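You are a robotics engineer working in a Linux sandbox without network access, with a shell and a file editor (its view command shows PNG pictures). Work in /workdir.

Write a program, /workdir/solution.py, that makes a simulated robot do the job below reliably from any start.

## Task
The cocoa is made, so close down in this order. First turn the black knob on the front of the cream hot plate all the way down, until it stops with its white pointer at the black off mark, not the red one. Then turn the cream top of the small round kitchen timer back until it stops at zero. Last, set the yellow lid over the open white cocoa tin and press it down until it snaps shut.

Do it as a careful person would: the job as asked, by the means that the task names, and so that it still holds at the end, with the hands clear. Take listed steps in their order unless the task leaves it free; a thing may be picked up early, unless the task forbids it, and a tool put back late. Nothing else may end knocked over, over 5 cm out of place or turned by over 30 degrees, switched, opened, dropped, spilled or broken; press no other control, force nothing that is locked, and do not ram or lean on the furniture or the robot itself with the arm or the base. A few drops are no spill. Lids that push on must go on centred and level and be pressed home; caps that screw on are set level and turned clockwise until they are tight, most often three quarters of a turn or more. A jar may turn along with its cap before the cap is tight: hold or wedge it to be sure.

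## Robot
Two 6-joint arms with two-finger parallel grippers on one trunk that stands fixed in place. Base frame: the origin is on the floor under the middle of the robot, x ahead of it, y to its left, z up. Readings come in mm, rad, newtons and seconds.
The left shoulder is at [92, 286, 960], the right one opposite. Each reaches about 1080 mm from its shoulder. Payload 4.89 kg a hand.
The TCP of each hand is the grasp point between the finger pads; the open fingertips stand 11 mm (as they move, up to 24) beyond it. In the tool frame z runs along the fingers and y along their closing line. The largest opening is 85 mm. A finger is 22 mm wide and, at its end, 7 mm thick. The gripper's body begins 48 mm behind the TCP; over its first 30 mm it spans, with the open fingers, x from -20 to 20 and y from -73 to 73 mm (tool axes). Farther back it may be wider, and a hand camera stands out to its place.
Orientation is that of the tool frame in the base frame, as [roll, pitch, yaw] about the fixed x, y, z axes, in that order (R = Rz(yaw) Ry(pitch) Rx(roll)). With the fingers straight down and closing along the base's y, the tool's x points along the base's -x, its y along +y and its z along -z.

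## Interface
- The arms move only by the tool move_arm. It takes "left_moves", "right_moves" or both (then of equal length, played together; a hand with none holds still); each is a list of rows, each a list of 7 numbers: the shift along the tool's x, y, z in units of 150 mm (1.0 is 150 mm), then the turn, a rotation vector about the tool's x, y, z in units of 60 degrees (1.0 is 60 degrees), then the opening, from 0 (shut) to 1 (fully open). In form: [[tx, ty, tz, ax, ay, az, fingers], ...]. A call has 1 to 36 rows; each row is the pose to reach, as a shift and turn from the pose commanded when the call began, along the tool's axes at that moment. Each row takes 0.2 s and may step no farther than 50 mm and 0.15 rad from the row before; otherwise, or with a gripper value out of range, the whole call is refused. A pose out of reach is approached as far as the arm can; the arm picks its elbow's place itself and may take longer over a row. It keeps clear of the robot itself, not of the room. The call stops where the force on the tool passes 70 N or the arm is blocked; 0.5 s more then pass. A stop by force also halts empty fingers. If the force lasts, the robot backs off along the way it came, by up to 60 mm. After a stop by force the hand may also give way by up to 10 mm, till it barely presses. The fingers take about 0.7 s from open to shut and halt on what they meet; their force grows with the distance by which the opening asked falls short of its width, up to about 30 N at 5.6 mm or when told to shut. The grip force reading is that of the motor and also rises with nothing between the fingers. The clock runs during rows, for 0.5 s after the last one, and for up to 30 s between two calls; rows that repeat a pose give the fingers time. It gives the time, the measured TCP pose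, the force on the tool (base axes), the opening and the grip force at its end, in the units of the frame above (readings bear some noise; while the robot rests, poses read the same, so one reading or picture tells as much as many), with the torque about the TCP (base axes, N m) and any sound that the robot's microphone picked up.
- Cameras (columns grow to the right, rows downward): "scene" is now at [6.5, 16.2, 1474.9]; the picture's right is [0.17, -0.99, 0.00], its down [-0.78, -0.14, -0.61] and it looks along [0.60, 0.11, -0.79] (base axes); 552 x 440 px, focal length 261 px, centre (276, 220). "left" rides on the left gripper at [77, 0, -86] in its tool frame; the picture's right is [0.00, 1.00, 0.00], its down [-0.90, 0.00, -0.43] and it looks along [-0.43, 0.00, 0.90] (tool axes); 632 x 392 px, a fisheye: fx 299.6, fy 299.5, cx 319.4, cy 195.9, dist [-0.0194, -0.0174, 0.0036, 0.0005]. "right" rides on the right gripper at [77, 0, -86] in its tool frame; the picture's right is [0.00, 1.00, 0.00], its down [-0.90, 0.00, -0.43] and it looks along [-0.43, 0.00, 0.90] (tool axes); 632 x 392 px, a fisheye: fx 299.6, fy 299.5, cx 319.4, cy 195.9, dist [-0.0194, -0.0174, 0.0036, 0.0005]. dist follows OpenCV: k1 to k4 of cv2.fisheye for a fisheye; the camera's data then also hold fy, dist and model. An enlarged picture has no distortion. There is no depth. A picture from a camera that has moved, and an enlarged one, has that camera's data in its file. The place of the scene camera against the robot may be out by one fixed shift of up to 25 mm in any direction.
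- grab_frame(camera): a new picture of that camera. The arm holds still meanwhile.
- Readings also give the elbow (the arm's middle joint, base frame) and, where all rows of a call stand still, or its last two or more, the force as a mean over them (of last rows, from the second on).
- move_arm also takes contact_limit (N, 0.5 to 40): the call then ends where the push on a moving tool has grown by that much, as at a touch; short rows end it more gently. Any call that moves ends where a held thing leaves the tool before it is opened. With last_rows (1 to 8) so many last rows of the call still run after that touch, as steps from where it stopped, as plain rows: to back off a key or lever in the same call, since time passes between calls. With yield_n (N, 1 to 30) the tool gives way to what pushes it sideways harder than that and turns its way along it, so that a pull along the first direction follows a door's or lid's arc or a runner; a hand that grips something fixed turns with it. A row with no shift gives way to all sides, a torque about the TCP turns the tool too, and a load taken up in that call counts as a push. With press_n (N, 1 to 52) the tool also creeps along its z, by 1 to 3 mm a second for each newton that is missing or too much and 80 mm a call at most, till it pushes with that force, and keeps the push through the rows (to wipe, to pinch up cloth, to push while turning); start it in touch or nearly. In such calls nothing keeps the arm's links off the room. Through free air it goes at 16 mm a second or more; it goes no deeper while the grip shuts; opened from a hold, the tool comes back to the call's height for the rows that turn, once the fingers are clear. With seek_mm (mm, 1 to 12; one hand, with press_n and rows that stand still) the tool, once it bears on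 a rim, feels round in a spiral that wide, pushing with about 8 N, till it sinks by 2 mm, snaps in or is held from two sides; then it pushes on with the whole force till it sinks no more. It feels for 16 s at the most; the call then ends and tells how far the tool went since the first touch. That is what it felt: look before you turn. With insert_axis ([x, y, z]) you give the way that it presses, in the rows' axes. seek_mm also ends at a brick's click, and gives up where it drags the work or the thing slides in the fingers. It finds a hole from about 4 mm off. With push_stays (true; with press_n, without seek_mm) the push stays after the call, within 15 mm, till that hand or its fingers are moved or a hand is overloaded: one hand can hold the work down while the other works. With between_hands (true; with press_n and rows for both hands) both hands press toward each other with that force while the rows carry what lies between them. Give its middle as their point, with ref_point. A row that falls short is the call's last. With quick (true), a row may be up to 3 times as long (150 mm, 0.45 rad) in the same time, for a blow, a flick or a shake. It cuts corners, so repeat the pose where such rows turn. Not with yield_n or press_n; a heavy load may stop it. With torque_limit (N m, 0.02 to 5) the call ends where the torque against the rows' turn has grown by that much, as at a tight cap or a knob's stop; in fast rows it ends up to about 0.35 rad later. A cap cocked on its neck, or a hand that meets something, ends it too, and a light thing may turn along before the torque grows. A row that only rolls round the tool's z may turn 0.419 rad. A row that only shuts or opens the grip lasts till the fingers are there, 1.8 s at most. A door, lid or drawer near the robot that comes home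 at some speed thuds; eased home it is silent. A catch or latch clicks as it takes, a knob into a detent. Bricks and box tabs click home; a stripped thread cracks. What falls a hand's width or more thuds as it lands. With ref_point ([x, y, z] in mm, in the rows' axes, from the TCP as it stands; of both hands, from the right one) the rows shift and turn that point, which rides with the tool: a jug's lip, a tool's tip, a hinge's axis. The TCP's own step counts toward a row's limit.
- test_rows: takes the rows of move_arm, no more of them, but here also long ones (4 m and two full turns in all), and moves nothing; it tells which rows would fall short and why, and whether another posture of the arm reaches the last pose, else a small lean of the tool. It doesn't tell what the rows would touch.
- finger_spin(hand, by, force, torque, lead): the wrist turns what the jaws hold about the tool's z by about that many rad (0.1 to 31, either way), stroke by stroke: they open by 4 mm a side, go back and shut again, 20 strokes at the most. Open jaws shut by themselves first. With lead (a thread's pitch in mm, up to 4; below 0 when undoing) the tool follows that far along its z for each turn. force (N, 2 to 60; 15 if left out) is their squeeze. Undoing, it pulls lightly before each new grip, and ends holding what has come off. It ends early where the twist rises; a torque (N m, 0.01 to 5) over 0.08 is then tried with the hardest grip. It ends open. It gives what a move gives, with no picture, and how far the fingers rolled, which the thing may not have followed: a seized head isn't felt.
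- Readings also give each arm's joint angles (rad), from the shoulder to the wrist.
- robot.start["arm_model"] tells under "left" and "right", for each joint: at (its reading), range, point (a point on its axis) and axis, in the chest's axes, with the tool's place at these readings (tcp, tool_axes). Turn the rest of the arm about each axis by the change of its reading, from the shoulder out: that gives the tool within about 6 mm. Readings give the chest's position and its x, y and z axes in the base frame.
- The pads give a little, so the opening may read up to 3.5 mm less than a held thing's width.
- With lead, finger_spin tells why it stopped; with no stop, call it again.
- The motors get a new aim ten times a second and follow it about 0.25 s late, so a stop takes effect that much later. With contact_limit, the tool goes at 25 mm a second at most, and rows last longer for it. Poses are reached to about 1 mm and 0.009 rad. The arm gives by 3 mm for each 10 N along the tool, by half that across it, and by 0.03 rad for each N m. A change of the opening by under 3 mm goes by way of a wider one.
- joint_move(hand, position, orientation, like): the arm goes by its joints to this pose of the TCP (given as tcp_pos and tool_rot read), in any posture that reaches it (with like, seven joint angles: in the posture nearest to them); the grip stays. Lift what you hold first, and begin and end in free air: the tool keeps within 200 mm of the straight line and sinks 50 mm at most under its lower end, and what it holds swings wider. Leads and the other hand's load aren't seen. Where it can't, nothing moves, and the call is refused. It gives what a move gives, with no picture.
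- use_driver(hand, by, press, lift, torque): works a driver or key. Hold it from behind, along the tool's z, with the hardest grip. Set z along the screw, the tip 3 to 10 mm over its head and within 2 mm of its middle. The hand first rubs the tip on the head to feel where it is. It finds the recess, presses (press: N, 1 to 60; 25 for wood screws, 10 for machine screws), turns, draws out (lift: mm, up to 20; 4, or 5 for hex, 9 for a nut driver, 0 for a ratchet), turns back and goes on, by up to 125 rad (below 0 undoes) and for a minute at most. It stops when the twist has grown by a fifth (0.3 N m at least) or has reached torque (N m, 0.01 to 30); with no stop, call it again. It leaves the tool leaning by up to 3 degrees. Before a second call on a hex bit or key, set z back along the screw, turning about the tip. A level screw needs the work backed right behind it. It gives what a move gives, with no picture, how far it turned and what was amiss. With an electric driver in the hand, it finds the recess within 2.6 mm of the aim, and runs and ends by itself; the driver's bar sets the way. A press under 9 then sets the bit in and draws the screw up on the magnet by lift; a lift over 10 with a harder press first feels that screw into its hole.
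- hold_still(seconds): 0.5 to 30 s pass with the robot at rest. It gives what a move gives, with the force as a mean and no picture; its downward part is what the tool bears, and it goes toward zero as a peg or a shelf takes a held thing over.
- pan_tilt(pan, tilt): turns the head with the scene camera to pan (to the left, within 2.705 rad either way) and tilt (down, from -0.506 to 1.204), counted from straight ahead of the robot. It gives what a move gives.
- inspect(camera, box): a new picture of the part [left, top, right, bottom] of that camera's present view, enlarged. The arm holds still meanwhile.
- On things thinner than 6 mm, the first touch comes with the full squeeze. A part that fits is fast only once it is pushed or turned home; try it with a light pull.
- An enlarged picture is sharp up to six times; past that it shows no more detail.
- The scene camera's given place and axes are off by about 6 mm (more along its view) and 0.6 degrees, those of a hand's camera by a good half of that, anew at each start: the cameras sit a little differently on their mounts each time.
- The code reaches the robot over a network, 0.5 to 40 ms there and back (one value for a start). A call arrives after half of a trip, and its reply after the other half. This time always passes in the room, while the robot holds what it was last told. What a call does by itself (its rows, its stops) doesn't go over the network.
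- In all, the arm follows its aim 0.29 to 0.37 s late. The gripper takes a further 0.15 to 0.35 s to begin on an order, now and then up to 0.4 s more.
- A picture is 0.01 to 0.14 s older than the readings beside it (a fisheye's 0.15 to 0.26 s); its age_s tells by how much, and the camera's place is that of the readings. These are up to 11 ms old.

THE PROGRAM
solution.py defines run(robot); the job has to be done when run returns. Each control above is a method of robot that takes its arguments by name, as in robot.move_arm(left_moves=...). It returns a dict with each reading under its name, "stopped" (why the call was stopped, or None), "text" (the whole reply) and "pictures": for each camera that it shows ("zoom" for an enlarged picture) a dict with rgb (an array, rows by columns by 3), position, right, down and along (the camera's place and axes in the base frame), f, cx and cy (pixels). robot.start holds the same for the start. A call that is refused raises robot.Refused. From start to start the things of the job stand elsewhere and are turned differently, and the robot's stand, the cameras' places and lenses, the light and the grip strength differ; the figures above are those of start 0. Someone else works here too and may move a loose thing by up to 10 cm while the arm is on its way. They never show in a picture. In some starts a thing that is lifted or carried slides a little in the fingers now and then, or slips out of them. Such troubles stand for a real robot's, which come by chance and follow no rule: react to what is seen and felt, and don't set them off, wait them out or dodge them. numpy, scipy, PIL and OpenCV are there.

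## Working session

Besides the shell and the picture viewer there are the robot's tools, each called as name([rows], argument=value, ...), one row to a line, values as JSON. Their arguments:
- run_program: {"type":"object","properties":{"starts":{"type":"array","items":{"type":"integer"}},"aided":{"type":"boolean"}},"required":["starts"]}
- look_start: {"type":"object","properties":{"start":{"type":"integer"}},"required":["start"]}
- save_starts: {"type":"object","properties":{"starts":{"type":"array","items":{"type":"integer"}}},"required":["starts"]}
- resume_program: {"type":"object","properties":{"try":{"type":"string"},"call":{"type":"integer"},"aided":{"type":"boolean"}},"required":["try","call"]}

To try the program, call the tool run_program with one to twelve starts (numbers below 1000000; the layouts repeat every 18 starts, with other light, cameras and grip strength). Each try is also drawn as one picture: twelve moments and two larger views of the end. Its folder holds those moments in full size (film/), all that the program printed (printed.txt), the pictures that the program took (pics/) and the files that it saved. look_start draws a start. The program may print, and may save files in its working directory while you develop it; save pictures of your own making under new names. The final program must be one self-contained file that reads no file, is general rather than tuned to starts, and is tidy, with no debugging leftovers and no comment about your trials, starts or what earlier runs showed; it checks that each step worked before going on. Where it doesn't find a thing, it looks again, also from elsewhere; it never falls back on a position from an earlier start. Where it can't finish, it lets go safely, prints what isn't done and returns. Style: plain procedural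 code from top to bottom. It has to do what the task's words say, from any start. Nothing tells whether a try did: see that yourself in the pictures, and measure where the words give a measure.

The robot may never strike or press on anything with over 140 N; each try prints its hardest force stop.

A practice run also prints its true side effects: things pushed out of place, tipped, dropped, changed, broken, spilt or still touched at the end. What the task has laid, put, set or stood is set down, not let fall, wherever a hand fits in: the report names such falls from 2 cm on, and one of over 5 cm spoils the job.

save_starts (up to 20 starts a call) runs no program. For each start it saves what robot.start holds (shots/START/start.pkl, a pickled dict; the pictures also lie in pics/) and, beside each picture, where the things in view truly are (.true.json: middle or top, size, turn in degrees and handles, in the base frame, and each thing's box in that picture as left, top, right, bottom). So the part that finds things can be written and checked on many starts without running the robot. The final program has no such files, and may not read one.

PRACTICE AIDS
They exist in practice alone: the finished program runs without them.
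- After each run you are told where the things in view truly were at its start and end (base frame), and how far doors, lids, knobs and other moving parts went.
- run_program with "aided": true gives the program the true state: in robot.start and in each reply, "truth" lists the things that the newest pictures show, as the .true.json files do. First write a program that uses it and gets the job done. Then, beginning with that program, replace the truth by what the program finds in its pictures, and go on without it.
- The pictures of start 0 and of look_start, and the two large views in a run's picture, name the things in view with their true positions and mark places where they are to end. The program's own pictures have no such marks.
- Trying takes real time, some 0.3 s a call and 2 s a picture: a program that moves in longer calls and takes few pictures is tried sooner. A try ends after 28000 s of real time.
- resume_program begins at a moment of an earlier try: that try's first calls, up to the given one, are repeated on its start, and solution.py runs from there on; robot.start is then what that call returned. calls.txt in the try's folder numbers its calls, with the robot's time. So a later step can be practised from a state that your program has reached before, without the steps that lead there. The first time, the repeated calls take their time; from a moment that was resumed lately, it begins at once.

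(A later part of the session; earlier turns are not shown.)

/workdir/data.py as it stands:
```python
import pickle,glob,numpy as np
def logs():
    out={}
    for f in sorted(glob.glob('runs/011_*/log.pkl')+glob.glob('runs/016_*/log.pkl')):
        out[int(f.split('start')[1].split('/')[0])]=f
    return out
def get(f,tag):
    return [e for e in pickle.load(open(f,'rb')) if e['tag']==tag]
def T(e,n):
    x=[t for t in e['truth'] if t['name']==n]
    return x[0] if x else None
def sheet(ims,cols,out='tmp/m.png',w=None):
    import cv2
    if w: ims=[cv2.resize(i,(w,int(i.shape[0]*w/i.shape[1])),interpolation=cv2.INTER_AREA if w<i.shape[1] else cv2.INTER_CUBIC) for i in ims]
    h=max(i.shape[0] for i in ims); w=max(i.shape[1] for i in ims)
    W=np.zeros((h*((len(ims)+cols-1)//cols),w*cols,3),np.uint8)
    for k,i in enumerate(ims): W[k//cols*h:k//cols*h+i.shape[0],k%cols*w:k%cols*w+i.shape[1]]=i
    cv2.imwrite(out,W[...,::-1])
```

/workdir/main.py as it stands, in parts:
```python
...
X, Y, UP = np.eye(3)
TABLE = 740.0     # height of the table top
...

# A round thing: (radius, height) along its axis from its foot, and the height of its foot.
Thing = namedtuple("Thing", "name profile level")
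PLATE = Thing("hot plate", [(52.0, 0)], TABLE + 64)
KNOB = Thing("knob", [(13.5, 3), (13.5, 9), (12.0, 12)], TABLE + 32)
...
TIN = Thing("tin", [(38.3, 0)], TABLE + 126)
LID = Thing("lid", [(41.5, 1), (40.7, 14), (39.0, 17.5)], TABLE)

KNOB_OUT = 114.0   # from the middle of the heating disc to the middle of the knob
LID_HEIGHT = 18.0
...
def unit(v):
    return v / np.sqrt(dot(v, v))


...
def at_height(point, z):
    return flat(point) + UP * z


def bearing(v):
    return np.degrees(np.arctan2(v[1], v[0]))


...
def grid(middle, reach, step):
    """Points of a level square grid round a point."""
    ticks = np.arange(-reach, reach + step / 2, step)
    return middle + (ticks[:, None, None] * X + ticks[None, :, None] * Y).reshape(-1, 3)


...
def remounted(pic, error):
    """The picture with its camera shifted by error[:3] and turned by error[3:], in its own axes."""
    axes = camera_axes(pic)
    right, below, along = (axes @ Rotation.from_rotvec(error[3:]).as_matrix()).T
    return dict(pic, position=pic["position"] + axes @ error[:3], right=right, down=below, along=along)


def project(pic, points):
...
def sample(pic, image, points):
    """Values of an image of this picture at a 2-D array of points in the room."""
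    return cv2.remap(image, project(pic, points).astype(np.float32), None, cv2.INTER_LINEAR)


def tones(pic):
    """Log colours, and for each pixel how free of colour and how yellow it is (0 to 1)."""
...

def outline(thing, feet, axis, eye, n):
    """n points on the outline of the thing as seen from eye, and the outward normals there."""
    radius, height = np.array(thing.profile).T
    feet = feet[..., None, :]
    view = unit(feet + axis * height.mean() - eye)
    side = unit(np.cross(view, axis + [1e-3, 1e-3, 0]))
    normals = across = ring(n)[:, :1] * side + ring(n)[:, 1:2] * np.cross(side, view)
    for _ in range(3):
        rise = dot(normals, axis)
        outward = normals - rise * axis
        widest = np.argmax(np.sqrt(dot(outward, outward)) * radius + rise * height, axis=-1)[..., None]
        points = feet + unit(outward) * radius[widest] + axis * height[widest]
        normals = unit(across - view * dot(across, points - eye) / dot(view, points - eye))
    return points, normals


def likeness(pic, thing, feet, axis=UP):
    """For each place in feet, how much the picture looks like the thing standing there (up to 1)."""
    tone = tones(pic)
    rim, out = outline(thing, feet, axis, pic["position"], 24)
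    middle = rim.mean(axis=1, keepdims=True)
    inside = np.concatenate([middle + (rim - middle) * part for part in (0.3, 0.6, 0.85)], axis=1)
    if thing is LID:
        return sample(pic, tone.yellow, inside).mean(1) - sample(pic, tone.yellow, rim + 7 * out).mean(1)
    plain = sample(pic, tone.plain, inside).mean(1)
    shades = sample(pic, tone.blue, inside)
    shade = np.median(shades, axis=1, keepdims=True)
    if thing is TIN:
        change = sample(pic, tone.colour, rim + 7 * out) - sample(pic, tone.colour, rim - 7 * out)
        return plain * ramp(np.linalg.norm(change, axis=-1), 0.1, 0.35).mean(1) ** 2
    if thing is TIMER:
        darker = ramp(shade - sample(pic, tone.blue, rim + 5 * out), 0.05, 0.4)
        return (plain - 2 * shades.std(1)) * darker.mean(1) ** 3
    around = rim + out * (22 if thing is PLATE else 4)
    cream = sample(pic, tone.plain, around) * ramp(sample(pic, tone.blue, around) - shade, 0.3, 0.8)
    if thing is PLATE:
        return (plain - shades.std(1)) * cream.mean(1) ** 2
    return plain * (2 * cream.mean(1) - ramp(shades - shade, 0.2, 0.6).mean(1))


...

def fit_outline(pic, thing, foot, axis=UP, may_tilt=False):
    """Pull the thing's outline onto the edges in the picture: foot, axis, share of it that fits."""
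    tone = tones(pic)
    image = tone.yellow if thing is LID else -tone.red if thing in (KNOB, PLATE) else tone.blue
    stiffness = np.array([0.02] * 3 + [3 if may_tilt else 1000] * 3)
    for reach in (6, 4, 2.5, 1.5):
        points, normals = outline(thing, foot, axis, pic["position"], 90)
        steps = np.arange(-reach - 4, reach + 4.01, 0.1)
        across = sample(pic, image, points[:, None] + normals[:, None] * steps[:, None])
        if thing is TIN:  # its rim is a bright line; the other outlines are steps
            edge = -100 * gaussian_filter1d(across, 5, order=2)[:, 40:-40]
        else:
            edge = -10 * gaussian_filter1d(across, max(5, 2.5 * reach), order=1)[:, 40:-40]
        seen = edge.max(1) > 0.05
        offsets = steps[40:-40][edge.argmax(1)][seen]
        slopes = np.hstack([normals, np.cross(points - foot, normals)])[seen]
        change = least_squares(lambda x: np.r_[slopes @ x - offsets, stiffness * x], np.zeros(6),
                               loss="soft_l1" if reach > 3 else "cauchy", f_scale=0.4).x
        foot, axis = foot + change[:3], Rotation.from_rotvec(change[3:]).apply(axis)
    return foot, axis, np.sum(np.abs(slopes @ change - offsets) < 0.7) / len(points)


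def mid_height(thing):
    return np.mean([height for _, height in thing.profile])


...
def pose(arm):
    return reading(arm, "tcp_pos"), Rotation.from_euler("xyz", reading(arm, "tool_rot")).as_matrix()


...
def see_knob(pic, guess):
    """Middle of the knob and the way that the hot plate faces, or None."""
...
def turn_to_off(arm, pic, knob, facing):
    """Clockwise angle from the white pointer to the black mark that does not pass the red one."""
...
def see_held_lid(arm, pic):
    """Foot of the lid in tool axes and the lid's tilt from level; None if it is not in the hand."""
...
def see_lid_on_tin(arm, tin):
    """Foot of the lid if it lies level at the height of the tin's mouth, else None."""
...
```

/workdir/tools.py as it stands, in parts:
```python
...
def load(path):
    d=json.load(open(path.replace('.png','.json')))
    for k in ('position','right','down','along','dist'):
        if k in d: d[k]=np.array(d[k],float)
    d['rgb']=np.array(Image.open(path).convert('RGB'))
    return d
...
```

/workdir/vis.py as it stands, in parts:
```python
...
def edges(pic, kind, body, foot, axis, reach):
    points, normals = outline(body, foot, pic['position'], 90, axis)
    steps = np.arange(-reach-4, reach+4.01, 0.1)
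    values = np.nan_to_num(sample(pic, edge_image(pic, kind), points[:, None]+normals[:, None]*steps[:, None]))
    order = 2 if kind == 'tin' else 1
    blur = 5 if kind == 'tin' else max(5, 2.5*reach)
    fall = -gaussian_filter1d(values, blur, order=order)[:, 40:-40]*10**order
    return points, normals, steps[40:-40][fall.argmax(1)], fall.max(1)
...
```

View /workdir/tmp/m.png

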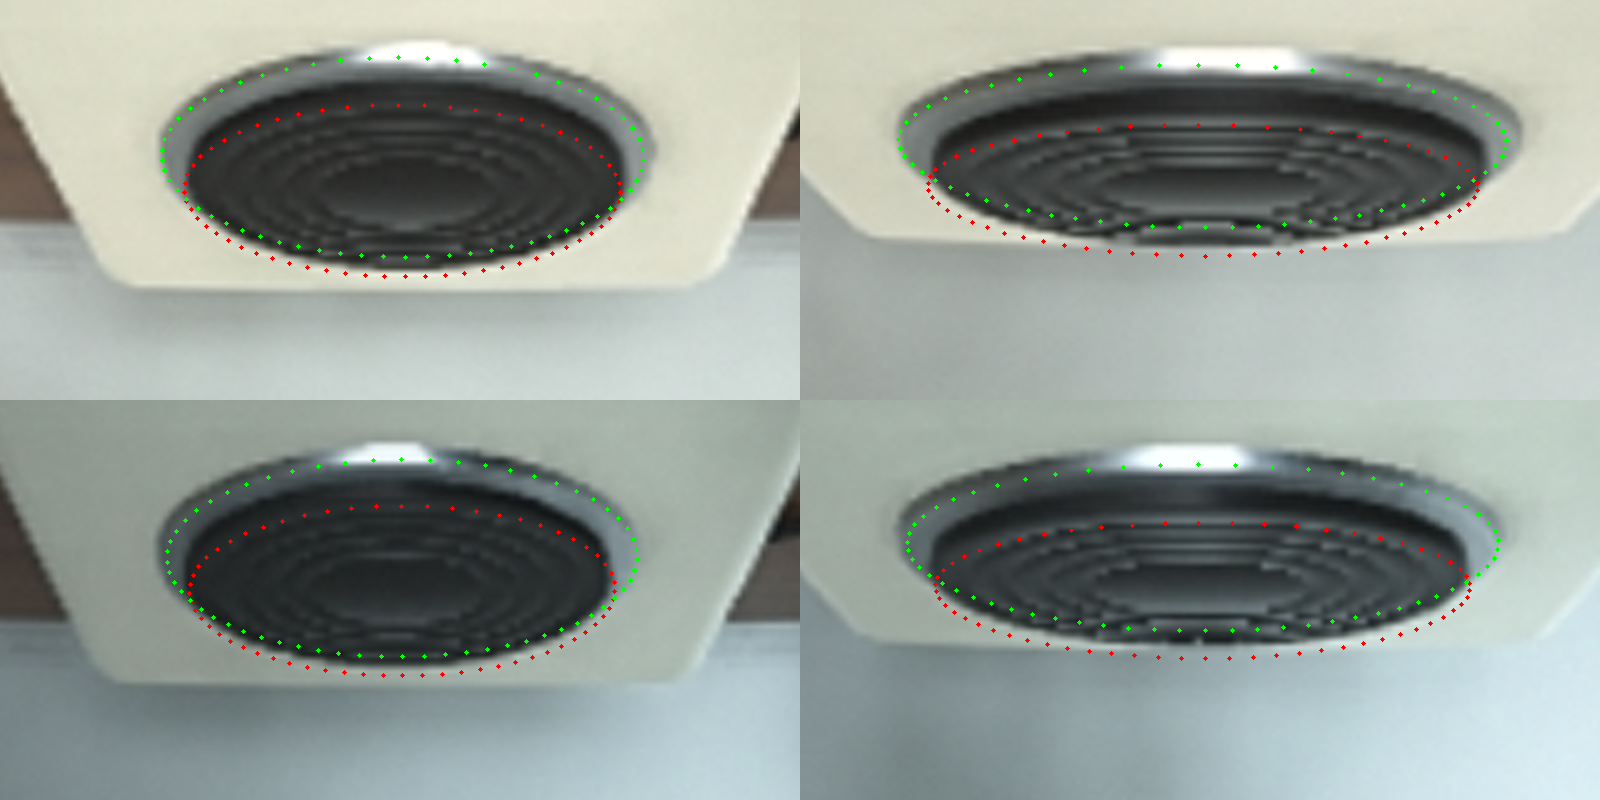

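```bash
cd /workdir && sed -i 's/PLATE = Thing("hot plate", \[(52.0, 0)\], TABLE + 64)/PLATE = Thing("hot plate", [(51.5, 0), (51.0, 7)], TABLE + 56)/; s/\[(41.5, 1), (40.7, 14), (39.0, 17.5)\]/[(40.8, 2), (40.7, 15.5), (39.2, 19)]/' main.py && sed -i "s/for th,tags,C in ((TIMER.*,(LID/for th,tags,C in ((LID/" t2.py && python t2.py; cat > t4.py <<'E'
import main
from main import *
import pickle
np.set_printoptions(precision=1,suppress=True,linewidth=220)
D=pickle.load(open('tmp/D.pkl','rb')); CR=pickle.load(open('tmp/calR.pkl','rb')); CL=pickle.load(open('tmp/calL.pkl','rb'))
for tag,z in (('knobA',None),('knobB',None),('knobC','knobZ'),('knobD','knobZ2')):
    R=[]
    for s,d in D.items():
        p=remounted(d[tag]['pic'],CR[s]); k=np.array(d[tag]['true']['hot plate dial']['centre'])
        r=see_knob(p,k+[130,20,0])
        if r is None: print('MISS',s,tag); continue
        a=0
        if z:
            main.look_closer=lambda *a: remounted(d[z]['pic'],CR[s])
            a=turn_to_off(None,p,*r)-(d[tag]['true']['hot plate dial']['now']+170)
        g,_,q=fit_outline(p,KNOB,r[0],r[1])
        R.append([*(r[0]-k)[:2],bearing(-r[1]),a,np.linalg.norm(g-p['position'])/np.linalg.norm(r[0]-p['position'])*100-100,q*100])
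    R=np.array(R); print(tag,R.mean(0),R.std(0),R.min(0),R.max(0))
for tag in ('held1','held2','held3','set'):
    R=[]
    for s,d in D.items():
        arm=SimpleNamespace(side='left',reply=d[tag]['read']); p=remounted(d[tag]['pic'],CL[s])
        h=see_held_lid(arm,p); pl,tool=pose(arm); t=d[tag]['true']['lid']
        if h is None: print('MISS',s,tag); continue
        R.append([*(h[0]-[0,0,9]-(np.array(t['centre'])-pl)@tool),h[1]])
    R=np.array(R); print(tag,R.mean(0),R.std(0),R.min(0),R.max(0))
R=[]
for s,d in D.items():
    p=remounted(d['done']['pic'],CL[s]); t=d['done']['true']
    main.hover=lambda *a:0; main.present_yaw=lambda *a:0; main.look=lambda a:p
    f=see_lid_on_tin(None,at_height(np.array(t['cocoa tin']['centre']),866)); print(s,None if f is None else f+[0,0,9]-t['lid']['centre'],t['lid']['centre'][2],t['lid']['tilt'],end='; ')
print()
for s in (28,23):
    E=pickle.load(open(f'runs/017_start{s}/log.pkl','rb'))
    for e in E:
        if e['tag'].endswith('Z'):
            r=e['pic']['rgb'].astype(float)+10; print(e['tag'],np.sort((r[...,0]/r[...,1]).ravel())[[-100,-3000]],end=' ')
E
python t4.py
```

```text
lid lidA [ 0.7  0.5 -0.3 79.3 95.  35. ] [0.9 0.7 0.7 4.1 8.1 1.4] min [-2.  73.3 70.1] max [ 0.3 38. ]
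lid lidC [  0.7  -0.4  -1.   80.7 100.   35.5] [0.6 0.9 0.7 9.  0.  1. ] min [-1.9 55.6 99.8] max [ 0.7 37.3]
MISS 3 lidD 0.9992433
lid lidD [ 0.2 -0.5  0.1 85.6 99.8 38.4] [ 1.   0.7  1.5 12.7  0.4  0.6] min [-1.  54.4 98.4] max [ 4.3 39.3]
MISS 11 knobA 0.9085581
MISS 26 knobA 0.89188194
MISS 27 knobA 0.9052522
MISS 30 knobA 0.91536534
hot plate knobA [ 0.1  0.1  0.4 63.7 91.1 56.6] [1.6 0.7 0.7 9.5 0.7 2. ] min [-0.5 55.6 90.3] max [ 1.7 59.9]
hot plate knobB [ 0.8 -0.6  1.  60.7 77.3 56.2] [2.3 0.7 1.1 5.6 5.4 5.7] min [-0.4 47.8 65.2] max [ 4.1 67.3]
MISS 11 knobC 0.84471333
MISS 25 knobC 0.85009664
MISS 27 knobC 0.83061147
hot plate knobC [ 1.7  0.6  0.6 61.  81.9 61.2] [1.8 0.7 0.9 4.6 2.1 3.3] min [-1.2 53.3 78.2] max [ 2.3 67. ]
MISS 25 knobD 0.78676337
MISS 28 knobD 0.6655451
hot plate knobD [ 0.5  0.1  0.6 59.3 80.2 56.7] [2.2 0.7 0.9 5.9 2.2 3.8] min [-1.3 52.2 77.1] max [ 1.6 63.1]
MISS 11 knobA
MISS 26 knobA
MISS 27 knobA
knobA [ 1.8 -0.2  0.   0.   1.4 72.8] [0.7 0.6 0.2 0.  1.2 3.1] [ 0.6 -1.3 -0.2  0.  -0.1 66.7] [ 2.9  0.6  0.3  0.   4.7 78.9]
MISS 25 knobB
knobB [ 1.   0.   0.   0.   1.4 94.2] [0.5 0.5 0.2 0.  0.6 2.1] [ 0.2 -1.  -0.4  0.   0.5 88.9] [ 1.9  0.7  0.5  0.   2.6 95.6]
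MISS 25 knobC
MISS 27 knobC
knobC [ 0.8 -0.1 -0.1 -2.8  1.3 92.5] [0.5 0.5 0.2 0.4 0.7 2.8] [ 0.2 -0.9 -0.5 -3.5  0.4 85.6] [ 1.7  0.5  0.3 -2.2  2.8 95.6]
MISS 25 knobD
MISS 27 knobD
knobD [ 0.5  0.2 -0.  -7.   1.3 93.4] [0.5 0.7 0.2 0.6 0.6 4.4] [-0.7 -0.9 -0.4 -7.8  0.6 85.6] [  1.5   1.2   0.3  -6.2   2.5 100. ]
held1 [0.  0.7 0.7 1. ] [1.3 0.7 0.8 1.4] [-4.5 -0.3 -0.2  0.2] [1.5 1.8 3.  5.9]
held2 [0.3 0.7 0.6 0.8] [0.8 0.8 0.5 0.4] [-1.1 -0.9  0.1  0.1] [1.8 1.9 1.7 1.8]
held3 [-0.1  0.7  0.5  1.7] [1.6 0.6 0.7 2.4] [-4.6 -0.3 -0.5  0.1] [1.9 1.8 2.5 8.7]
set [-0.6  0.6  0.7  1.4] [1.7 0.8 0.8 2. ] [-4.6 -0.9 -0.5  0.3] [1.8 2.1 2.9 6.5]
11 None 868.0 13; 15 [0.3 1.3 2. ] 860.0 0; 3 None 870.0 9; 20 [0.6 0.6 1.6] 860.0 0; 22 [-0.8  0.1  1.1] 860.0 0; 23 [-1.4  1.2 -3.2] 860.0 0; 24 None 870.0 17; 25 [-0.5 -0.4  0.9] 860.0 0; 26 [0.1 0.2 1. ] 860.0 0; 27 [1.1 0.4 1.5] 860.0 0; 28 [0.7 1.  0.8] 861.0 0; 30 [-0.   0.4  0.2] 860.0 0; 31 [ 0.2  2.8 -0.9] 860.0 0; 32 [0.3 1.2 1.3] 860.0 0; 34 [-0.6  0.9  1.1] 860.0 0; 
preZ [1.4 1.4] preZ [2.9 1.3] preZ [2.7 1.4] postZ [1.4 1.4] postZ [3.8 1.3] postZ [1.4 1.4] preZ [1.4 1.4] preZ [3.2 1.3] preZ [1.5 1.3] postZ [1.4 1.4] postZ [3.9 1.3] postZ [1.3 1.3] 
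```

```bash
cd /workdir && cat > t5.py <<'E'
from main import *
import pickle,sys
from data import sheet
D=pickle.load(open('tmp/D.pkl','rb')); CL=pickle.load(open('tmp/calL.pkl','rb'))
ims=[]
for s,tag in ((3,'lidD'),(31,'lidD'),(23,'lidD'),(23,'held1'),(31,'held3'),(23,'set'),(3,'held3'),(31,'done')):
    p=remounted(D[s][tag]['pic'],CL[s]); c=np.array(D[s][tag]['true']['lid']['centre'])-[0,0,9]
    y=(tones(p).yellow*255).astype(np.uint8)
    u,v=project(p,c+UP*10).astype(int); h=int(55*300/np.linalg.norm(c-p['position']))
    pair=[]
    for im in (p['rgb'],np.dstack([y]*3)):
        im=cv2.resize(im,None,fx=3,fy=3,interpolation=cv2.INTER_CUBIC)
        for a,b in project(p,outline(LID,c,UP,p['position'],40)[0]): cv2.circle(im,(int(a*3+1),int(b*3+1)),2,(255,0,0),-1)
        pair.append(cv2.resize(np.pad(im,((0,300),(0,0),(0,0)))[(v-h)*3:(v+h)*3,(u-h)*3:(u+h)*3],(420,420),interpolation=cv2.INTER_AREA))
    ims+=pair
sheet(ims,4)
E
python t5.py
```

```text
(no output)
```

View /workdir/tmp/m.png

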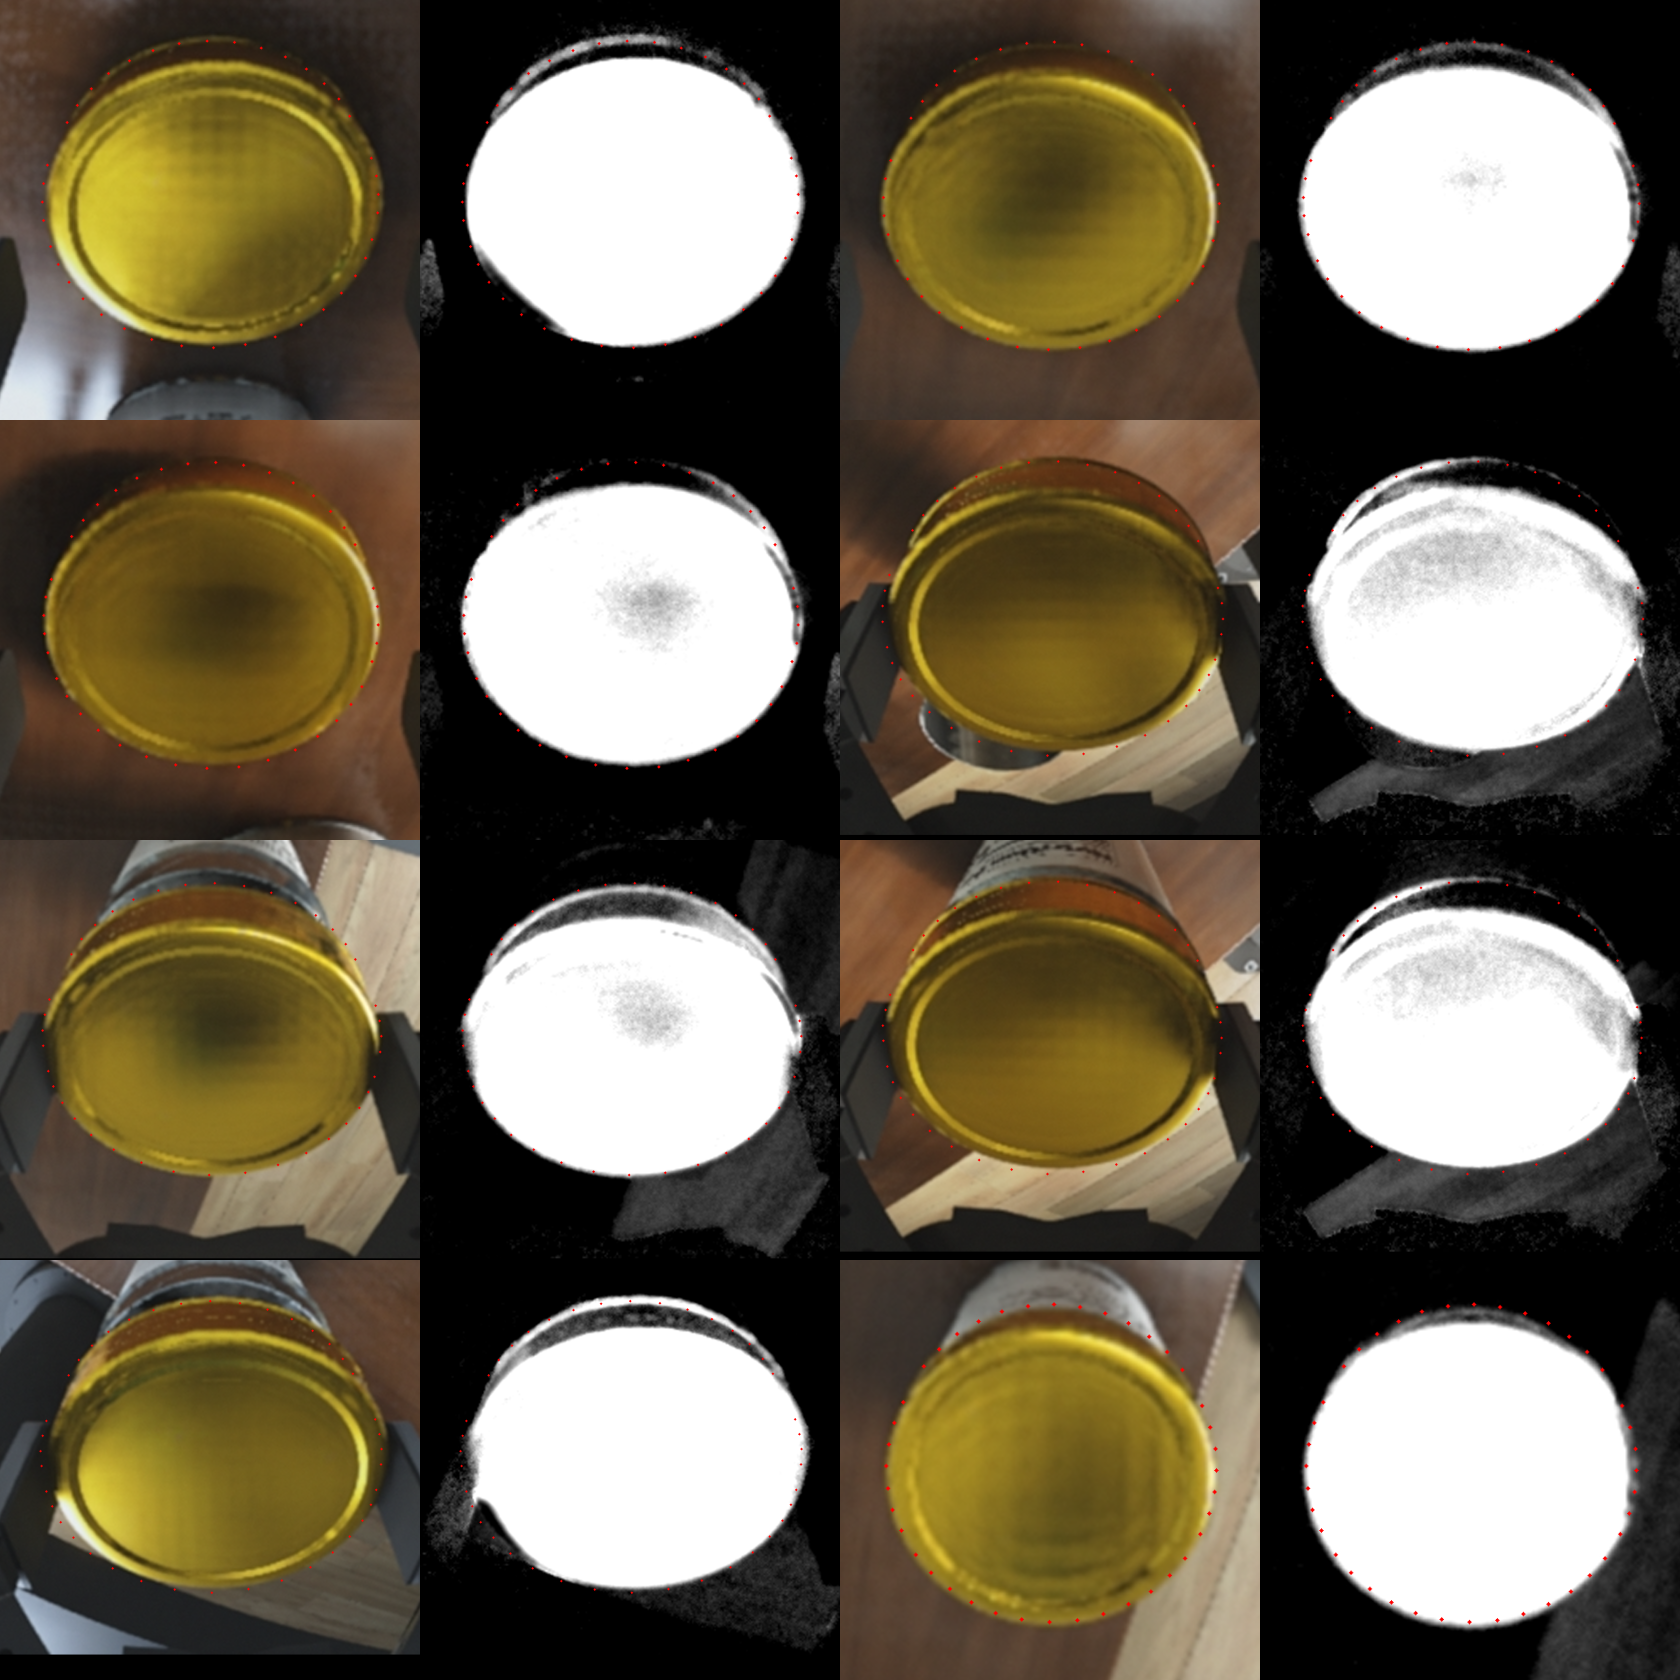

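```bash
cd /workdir && python - <<'E'
s=open('main.py').read()
a=s.index('# A round thing:'); b=s.index('KNOB_OUT =')
s=s[:a]+'''# A round thing: the height of its foot, and its shapes as (radius, height) along its axis.
# The first shape is the one that stands out by its colour; a second one gives more edges.
Thing = namedtuple("Thing", "name level shapes")
PLATE = Thing("hot plate", TABLE + 56, [[(51.5, 0), (51, 7)], [(61, -1), (51, 7)]])
KNOB = Thing("knob", TABLE + 32, [[(13.4, 3.5), (13.4, 9.5), (12, 12.5)]])
TIMER = Thing("timer", TABLE, [[(32.2, 34), (32, 46), (30.2, 51), (27, 56), (20, 62)]])
TIN = Thing("tin", TABLE + 126, [[(38.3, 0)]])
LID = Thing("lid", TABLE, [[(40.5, 13), (40.5, 15.5), (39, 18.5)], [(41, 1), (40.5, 15.5), (39, 18.5)]])

'''+s[b:]
s=s.replace('''def outline(thing, feet, axis, eye, n):
    """n points on the outline of the thing as seen from eye, and the outward normals there."""
    radius, height = np.array(thing.profile).T''','''def outline(shape, feet, axis, eye, n):
    """n points on the outline of a round shape as seen from eye, and the outward normals there."""
    radius, height = np.array(shape).T''')
s=s.replace('rim, out = outline(thing, feet,','rim, out = outline(thing.shapes[0], feet,')
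s=s.replace("for _, height in thing.profile])","for _, height in thing.shapes[0]])")
a=s.index('def fit_outline'); b=s.index('def mid_height')
s=s[:a]+'''def edge_strengths(pic, thing, foot, axis, steps):
    """Outline points, their normals, and how strong an edge lies at each step along each normal."""
    tone = tones(pic)
    image = tone.yellow if thing is LID else -tone.red if thing in (KNOB, PLATE) else tone.blue
    points, normals = np.hstack([outline(shape, foot, axis, pic["position"], 90) for shape in thing.shapes])
    across = sample(pic, image, points[:, None] + normals[:, None] * steps[:, None])
    order = 2 if thing is TIN else 1  # the tin's rim is a bright line; other outlines are steps
    return points, normals, -gaussian_filter1d(across, 6, order=order) * 10 ** order


def fit_outline(pic, thing, foot, axis=UP, may_tilt=False):
    """Pull the thing's outline onto the edges in the picture: foot, axis, share of it that fits."""
    steps = np.arange(-120, 121) / 10
    sight = foot + axis * mid_height(thing) - pic["position"]
    side = unit(np.cross(sight, UP + 1e-3 * X))
    shifts = grid(np.zeros(3), 6, 0.5)[:, :2] @ [side, unit(np.cross(side, sight))]
    shifts = (shifts + np.linspace(-0.08, 0.08, 13)[:, None, None] * sight).reshape(-1, 3)
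    _, normals, edge = edge_strengths(pic, thing, foot, axis, steps)
    columns = np.clip(np.round(10 * shifts @ normals.T).astype(int) + 120, 0, 240)
    votes = np.clip(edge, 0, 0.3)[np.arange(len(edge)), columns].sum(1)
    foot = foot + shifts[votes.argmax()]

    stiffness = np.array([0.02] * 3 + [3 if may_tilt else 1000] * 3)
    for reach in (2.5, 2, 1.5):
        points, normals, edge = edge_strengths(pic, thing, foot, axis, steps)
        edge *= np.abs(steps) <= reach
        seen = edge.max(1) > 0.06
        offsets = steps[edge.argmax(1)][seen]
        slopes = np.hstack([normals, np.cross(points - foot, normals)])[seen]
        change = least_squares(lambda x: np.r_[slopes @ x - offsets, stiffness * x], np.zeros(6),
                               loss="cauchy", f_scale=0.4).x
        foot, axis = foot + change[:3], Rotation.from_rotvec(change[3:]).apply(axis)
    fits = np.abs(slopes @ change - offsets) < np.clip(0.004 * np.linalg.norm(sight), 0.7, 1.2)
    return foot, axis, fits.sum() / len(points)


'''+s[b:]
open('main.py','w').write(s)
E
sed -i "s/for th,tags,C in ((LID/for th,tags,C in ((TIMER,('timA','timC'),CR),(TIN,('tinA','held2'),CL),(LID/" t2.py; python t2.py; sed -i '/^for s in (28,23)/,$d' t4.py; python t4.py
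```

```text
timer timA [-0.1 -0.3  0.  98.6 69.1 31.5] [ 0.5  0.5  0.1  2.1  5.5 20.7] min [-0.3 92.2 60.6] max [ 0.2 64.6]
timer timC [-0.2  0.1 -0.  95.9 74.8 14.3] [0.5 0.5 0.2 5.1 6.3 8.4] min [-0.3 81.1 58. ] max [ 0.5 32.7]
tin tinA [ 0.2 -0.3  0.1 94.7 97.9 55.6] [ 0.7  0.6  0.1  2.7  2.4 13.1] min [-0.1 90.  93.1] max [ 0.3 89.2]
MISS 3 held2 0.95381266
tin held2 [ 0.  -0.5  0.  97.3 96.1 57.6] [ 0.7  0.6  0.1  1.9  5.5 13.5] min [-0.1 92.2 81.8] max [ 0.2 78.3]
lid lidA [ 0.5  0.5 -0.9 76.3 94.8 34.4] [0.9 0.7 0.7 4.1 8.2 1.4] min [-2.6 68.9 69.3] max [-0.1 37.6]
lid lidC [  0.7  -0.5  -1.7  83.  100.   34.9] [0.7 0.7 0.3 4.1 0.1 1.1] min [-2.2 74.4 99.7] max [-1.2 37.8]
lid lidD [ 0.4 -0.6 -0.8 82.1 99.8 37.7] [0.8 0.7 0.3 5.7 0.5 1.7] min [-1.4 65.  98.2] max [-0.2 38.8]
hot plate knobA [-2.   0.1  2.2 77.6 90.9 56.9] [1.4 0.7 0.8 6.  0.8 1.8] min [ 0.4 67.8 89.6] max [ 3.5 59.9]
hot plate knobB [-2.5 -0.6  2.9 83.3 77.3 55.9] [1.8 0.7 0.9 2.6 5.  5.9] min [ 1.2 78.9 65. ] max [ 4.9 65.8]
hot plate knobC [-2.8  0.6  2.8 79.1 82.1 60.9] [1.9 0.7 1.  6.8 2.2 3.9] min [ 1.2 68.3 77.2] max [ 4.8 67.4]
hot plate knobD [-3.5 -0.1  3.1 80.1 79.5 56.3] [1.6 0.7 0.9 4.  4.3 3.4] min [ 1.7 71.7 65.3] max [ 5.6 61.1]
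knobA [ 2.2 -0.2  0.1  0.   0.6 74.7] [0.6 0.6 0.2 0.  1.1 4.5] [ 1.2 -1.3 -0.4  0.  -1.  64.4] [ 3.4  0.7  0.4  0.   3.9 84.4]
knobB [ 1.6 -0.1 -0.3  0.   0.9 93.6] [0.5 0.6 0.3 0.  0.7 2.9] [ 0.7 -1.1 -0.8  0.  -0.2 85.6] [ 2.5  0.7  0.2  0.   2.3 95.6]
knobC [ 1.3 -0.2  0.2 -3.   0.7 90.9] [0.4 0.5 0.2 0.4 0.8 4.2] [ 0.7 -1.2 -0.3 -3.8 -0.2 78.9] [ 2.2  0.5  0.5 -2.2  2.5 95.6]
knobD [ 1.1  0.1  0.  -4.6  0.8 90.7] [0.6 0.7 0.2 0.6 0.8 4.9] [-0.2 -1.1 -0.4 -6.  -0.1 82.2] [ 2.1  1.2  0.4 -3.8  2.6 98.9]
held1 [ 0.2  0.8 -0.2  0.8] [0.6 0.7 0.6 0.3] [-1.  -0.2 -1.   0.2] [1.2 1.9 1.1 1.4]
held2 [ 0.2  0.7 -0.3  0.9] [0.8 0.8 0.3 0.6] [-1.2 -0.8 -0.6  0. ] [1.5 2.  0.4 2. ]
held3 [ 0.2  0.8 -0.3  1.2] [0.7 0.6 0.4 0.6] [-1.  -0.3 -0.9  0.3] [1.7 1.8 0.7 2.4]
set [-0.2  0.6 -0.2  1. ] [0.7 0.8 0.7 0.4] [-1.2 -0.9 -1.2  0.4] [1.7 2.1 1.5 2. ]
11 None 868.0 13; 15 None 860.0 0; 3 None 870.0 9; 20 [1.  0.6 1.1] 860.0 0; 22 [-0.6  0.1  0.9] 860.0 0; 23 [-0.8  0.5 -2. ] 860.0 0; 24 None 870.0 17; 25 [ 0.  -0.4  0.4] 860.0 0; 26 [0.4 0.3 0.7] 860.0 0; 27 None 860.0 0; 28 [1.4 1.1 0.1] 861.0 0; 30 [ 0.4  0.4 -0.1] 860.0 0; 31 [0.4 1.4 0.7] 860.0 0; 32 [1.  1.4 0.6] 860.0 0; 34 [0.2 1.  0.4] 860.0 0; 
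```

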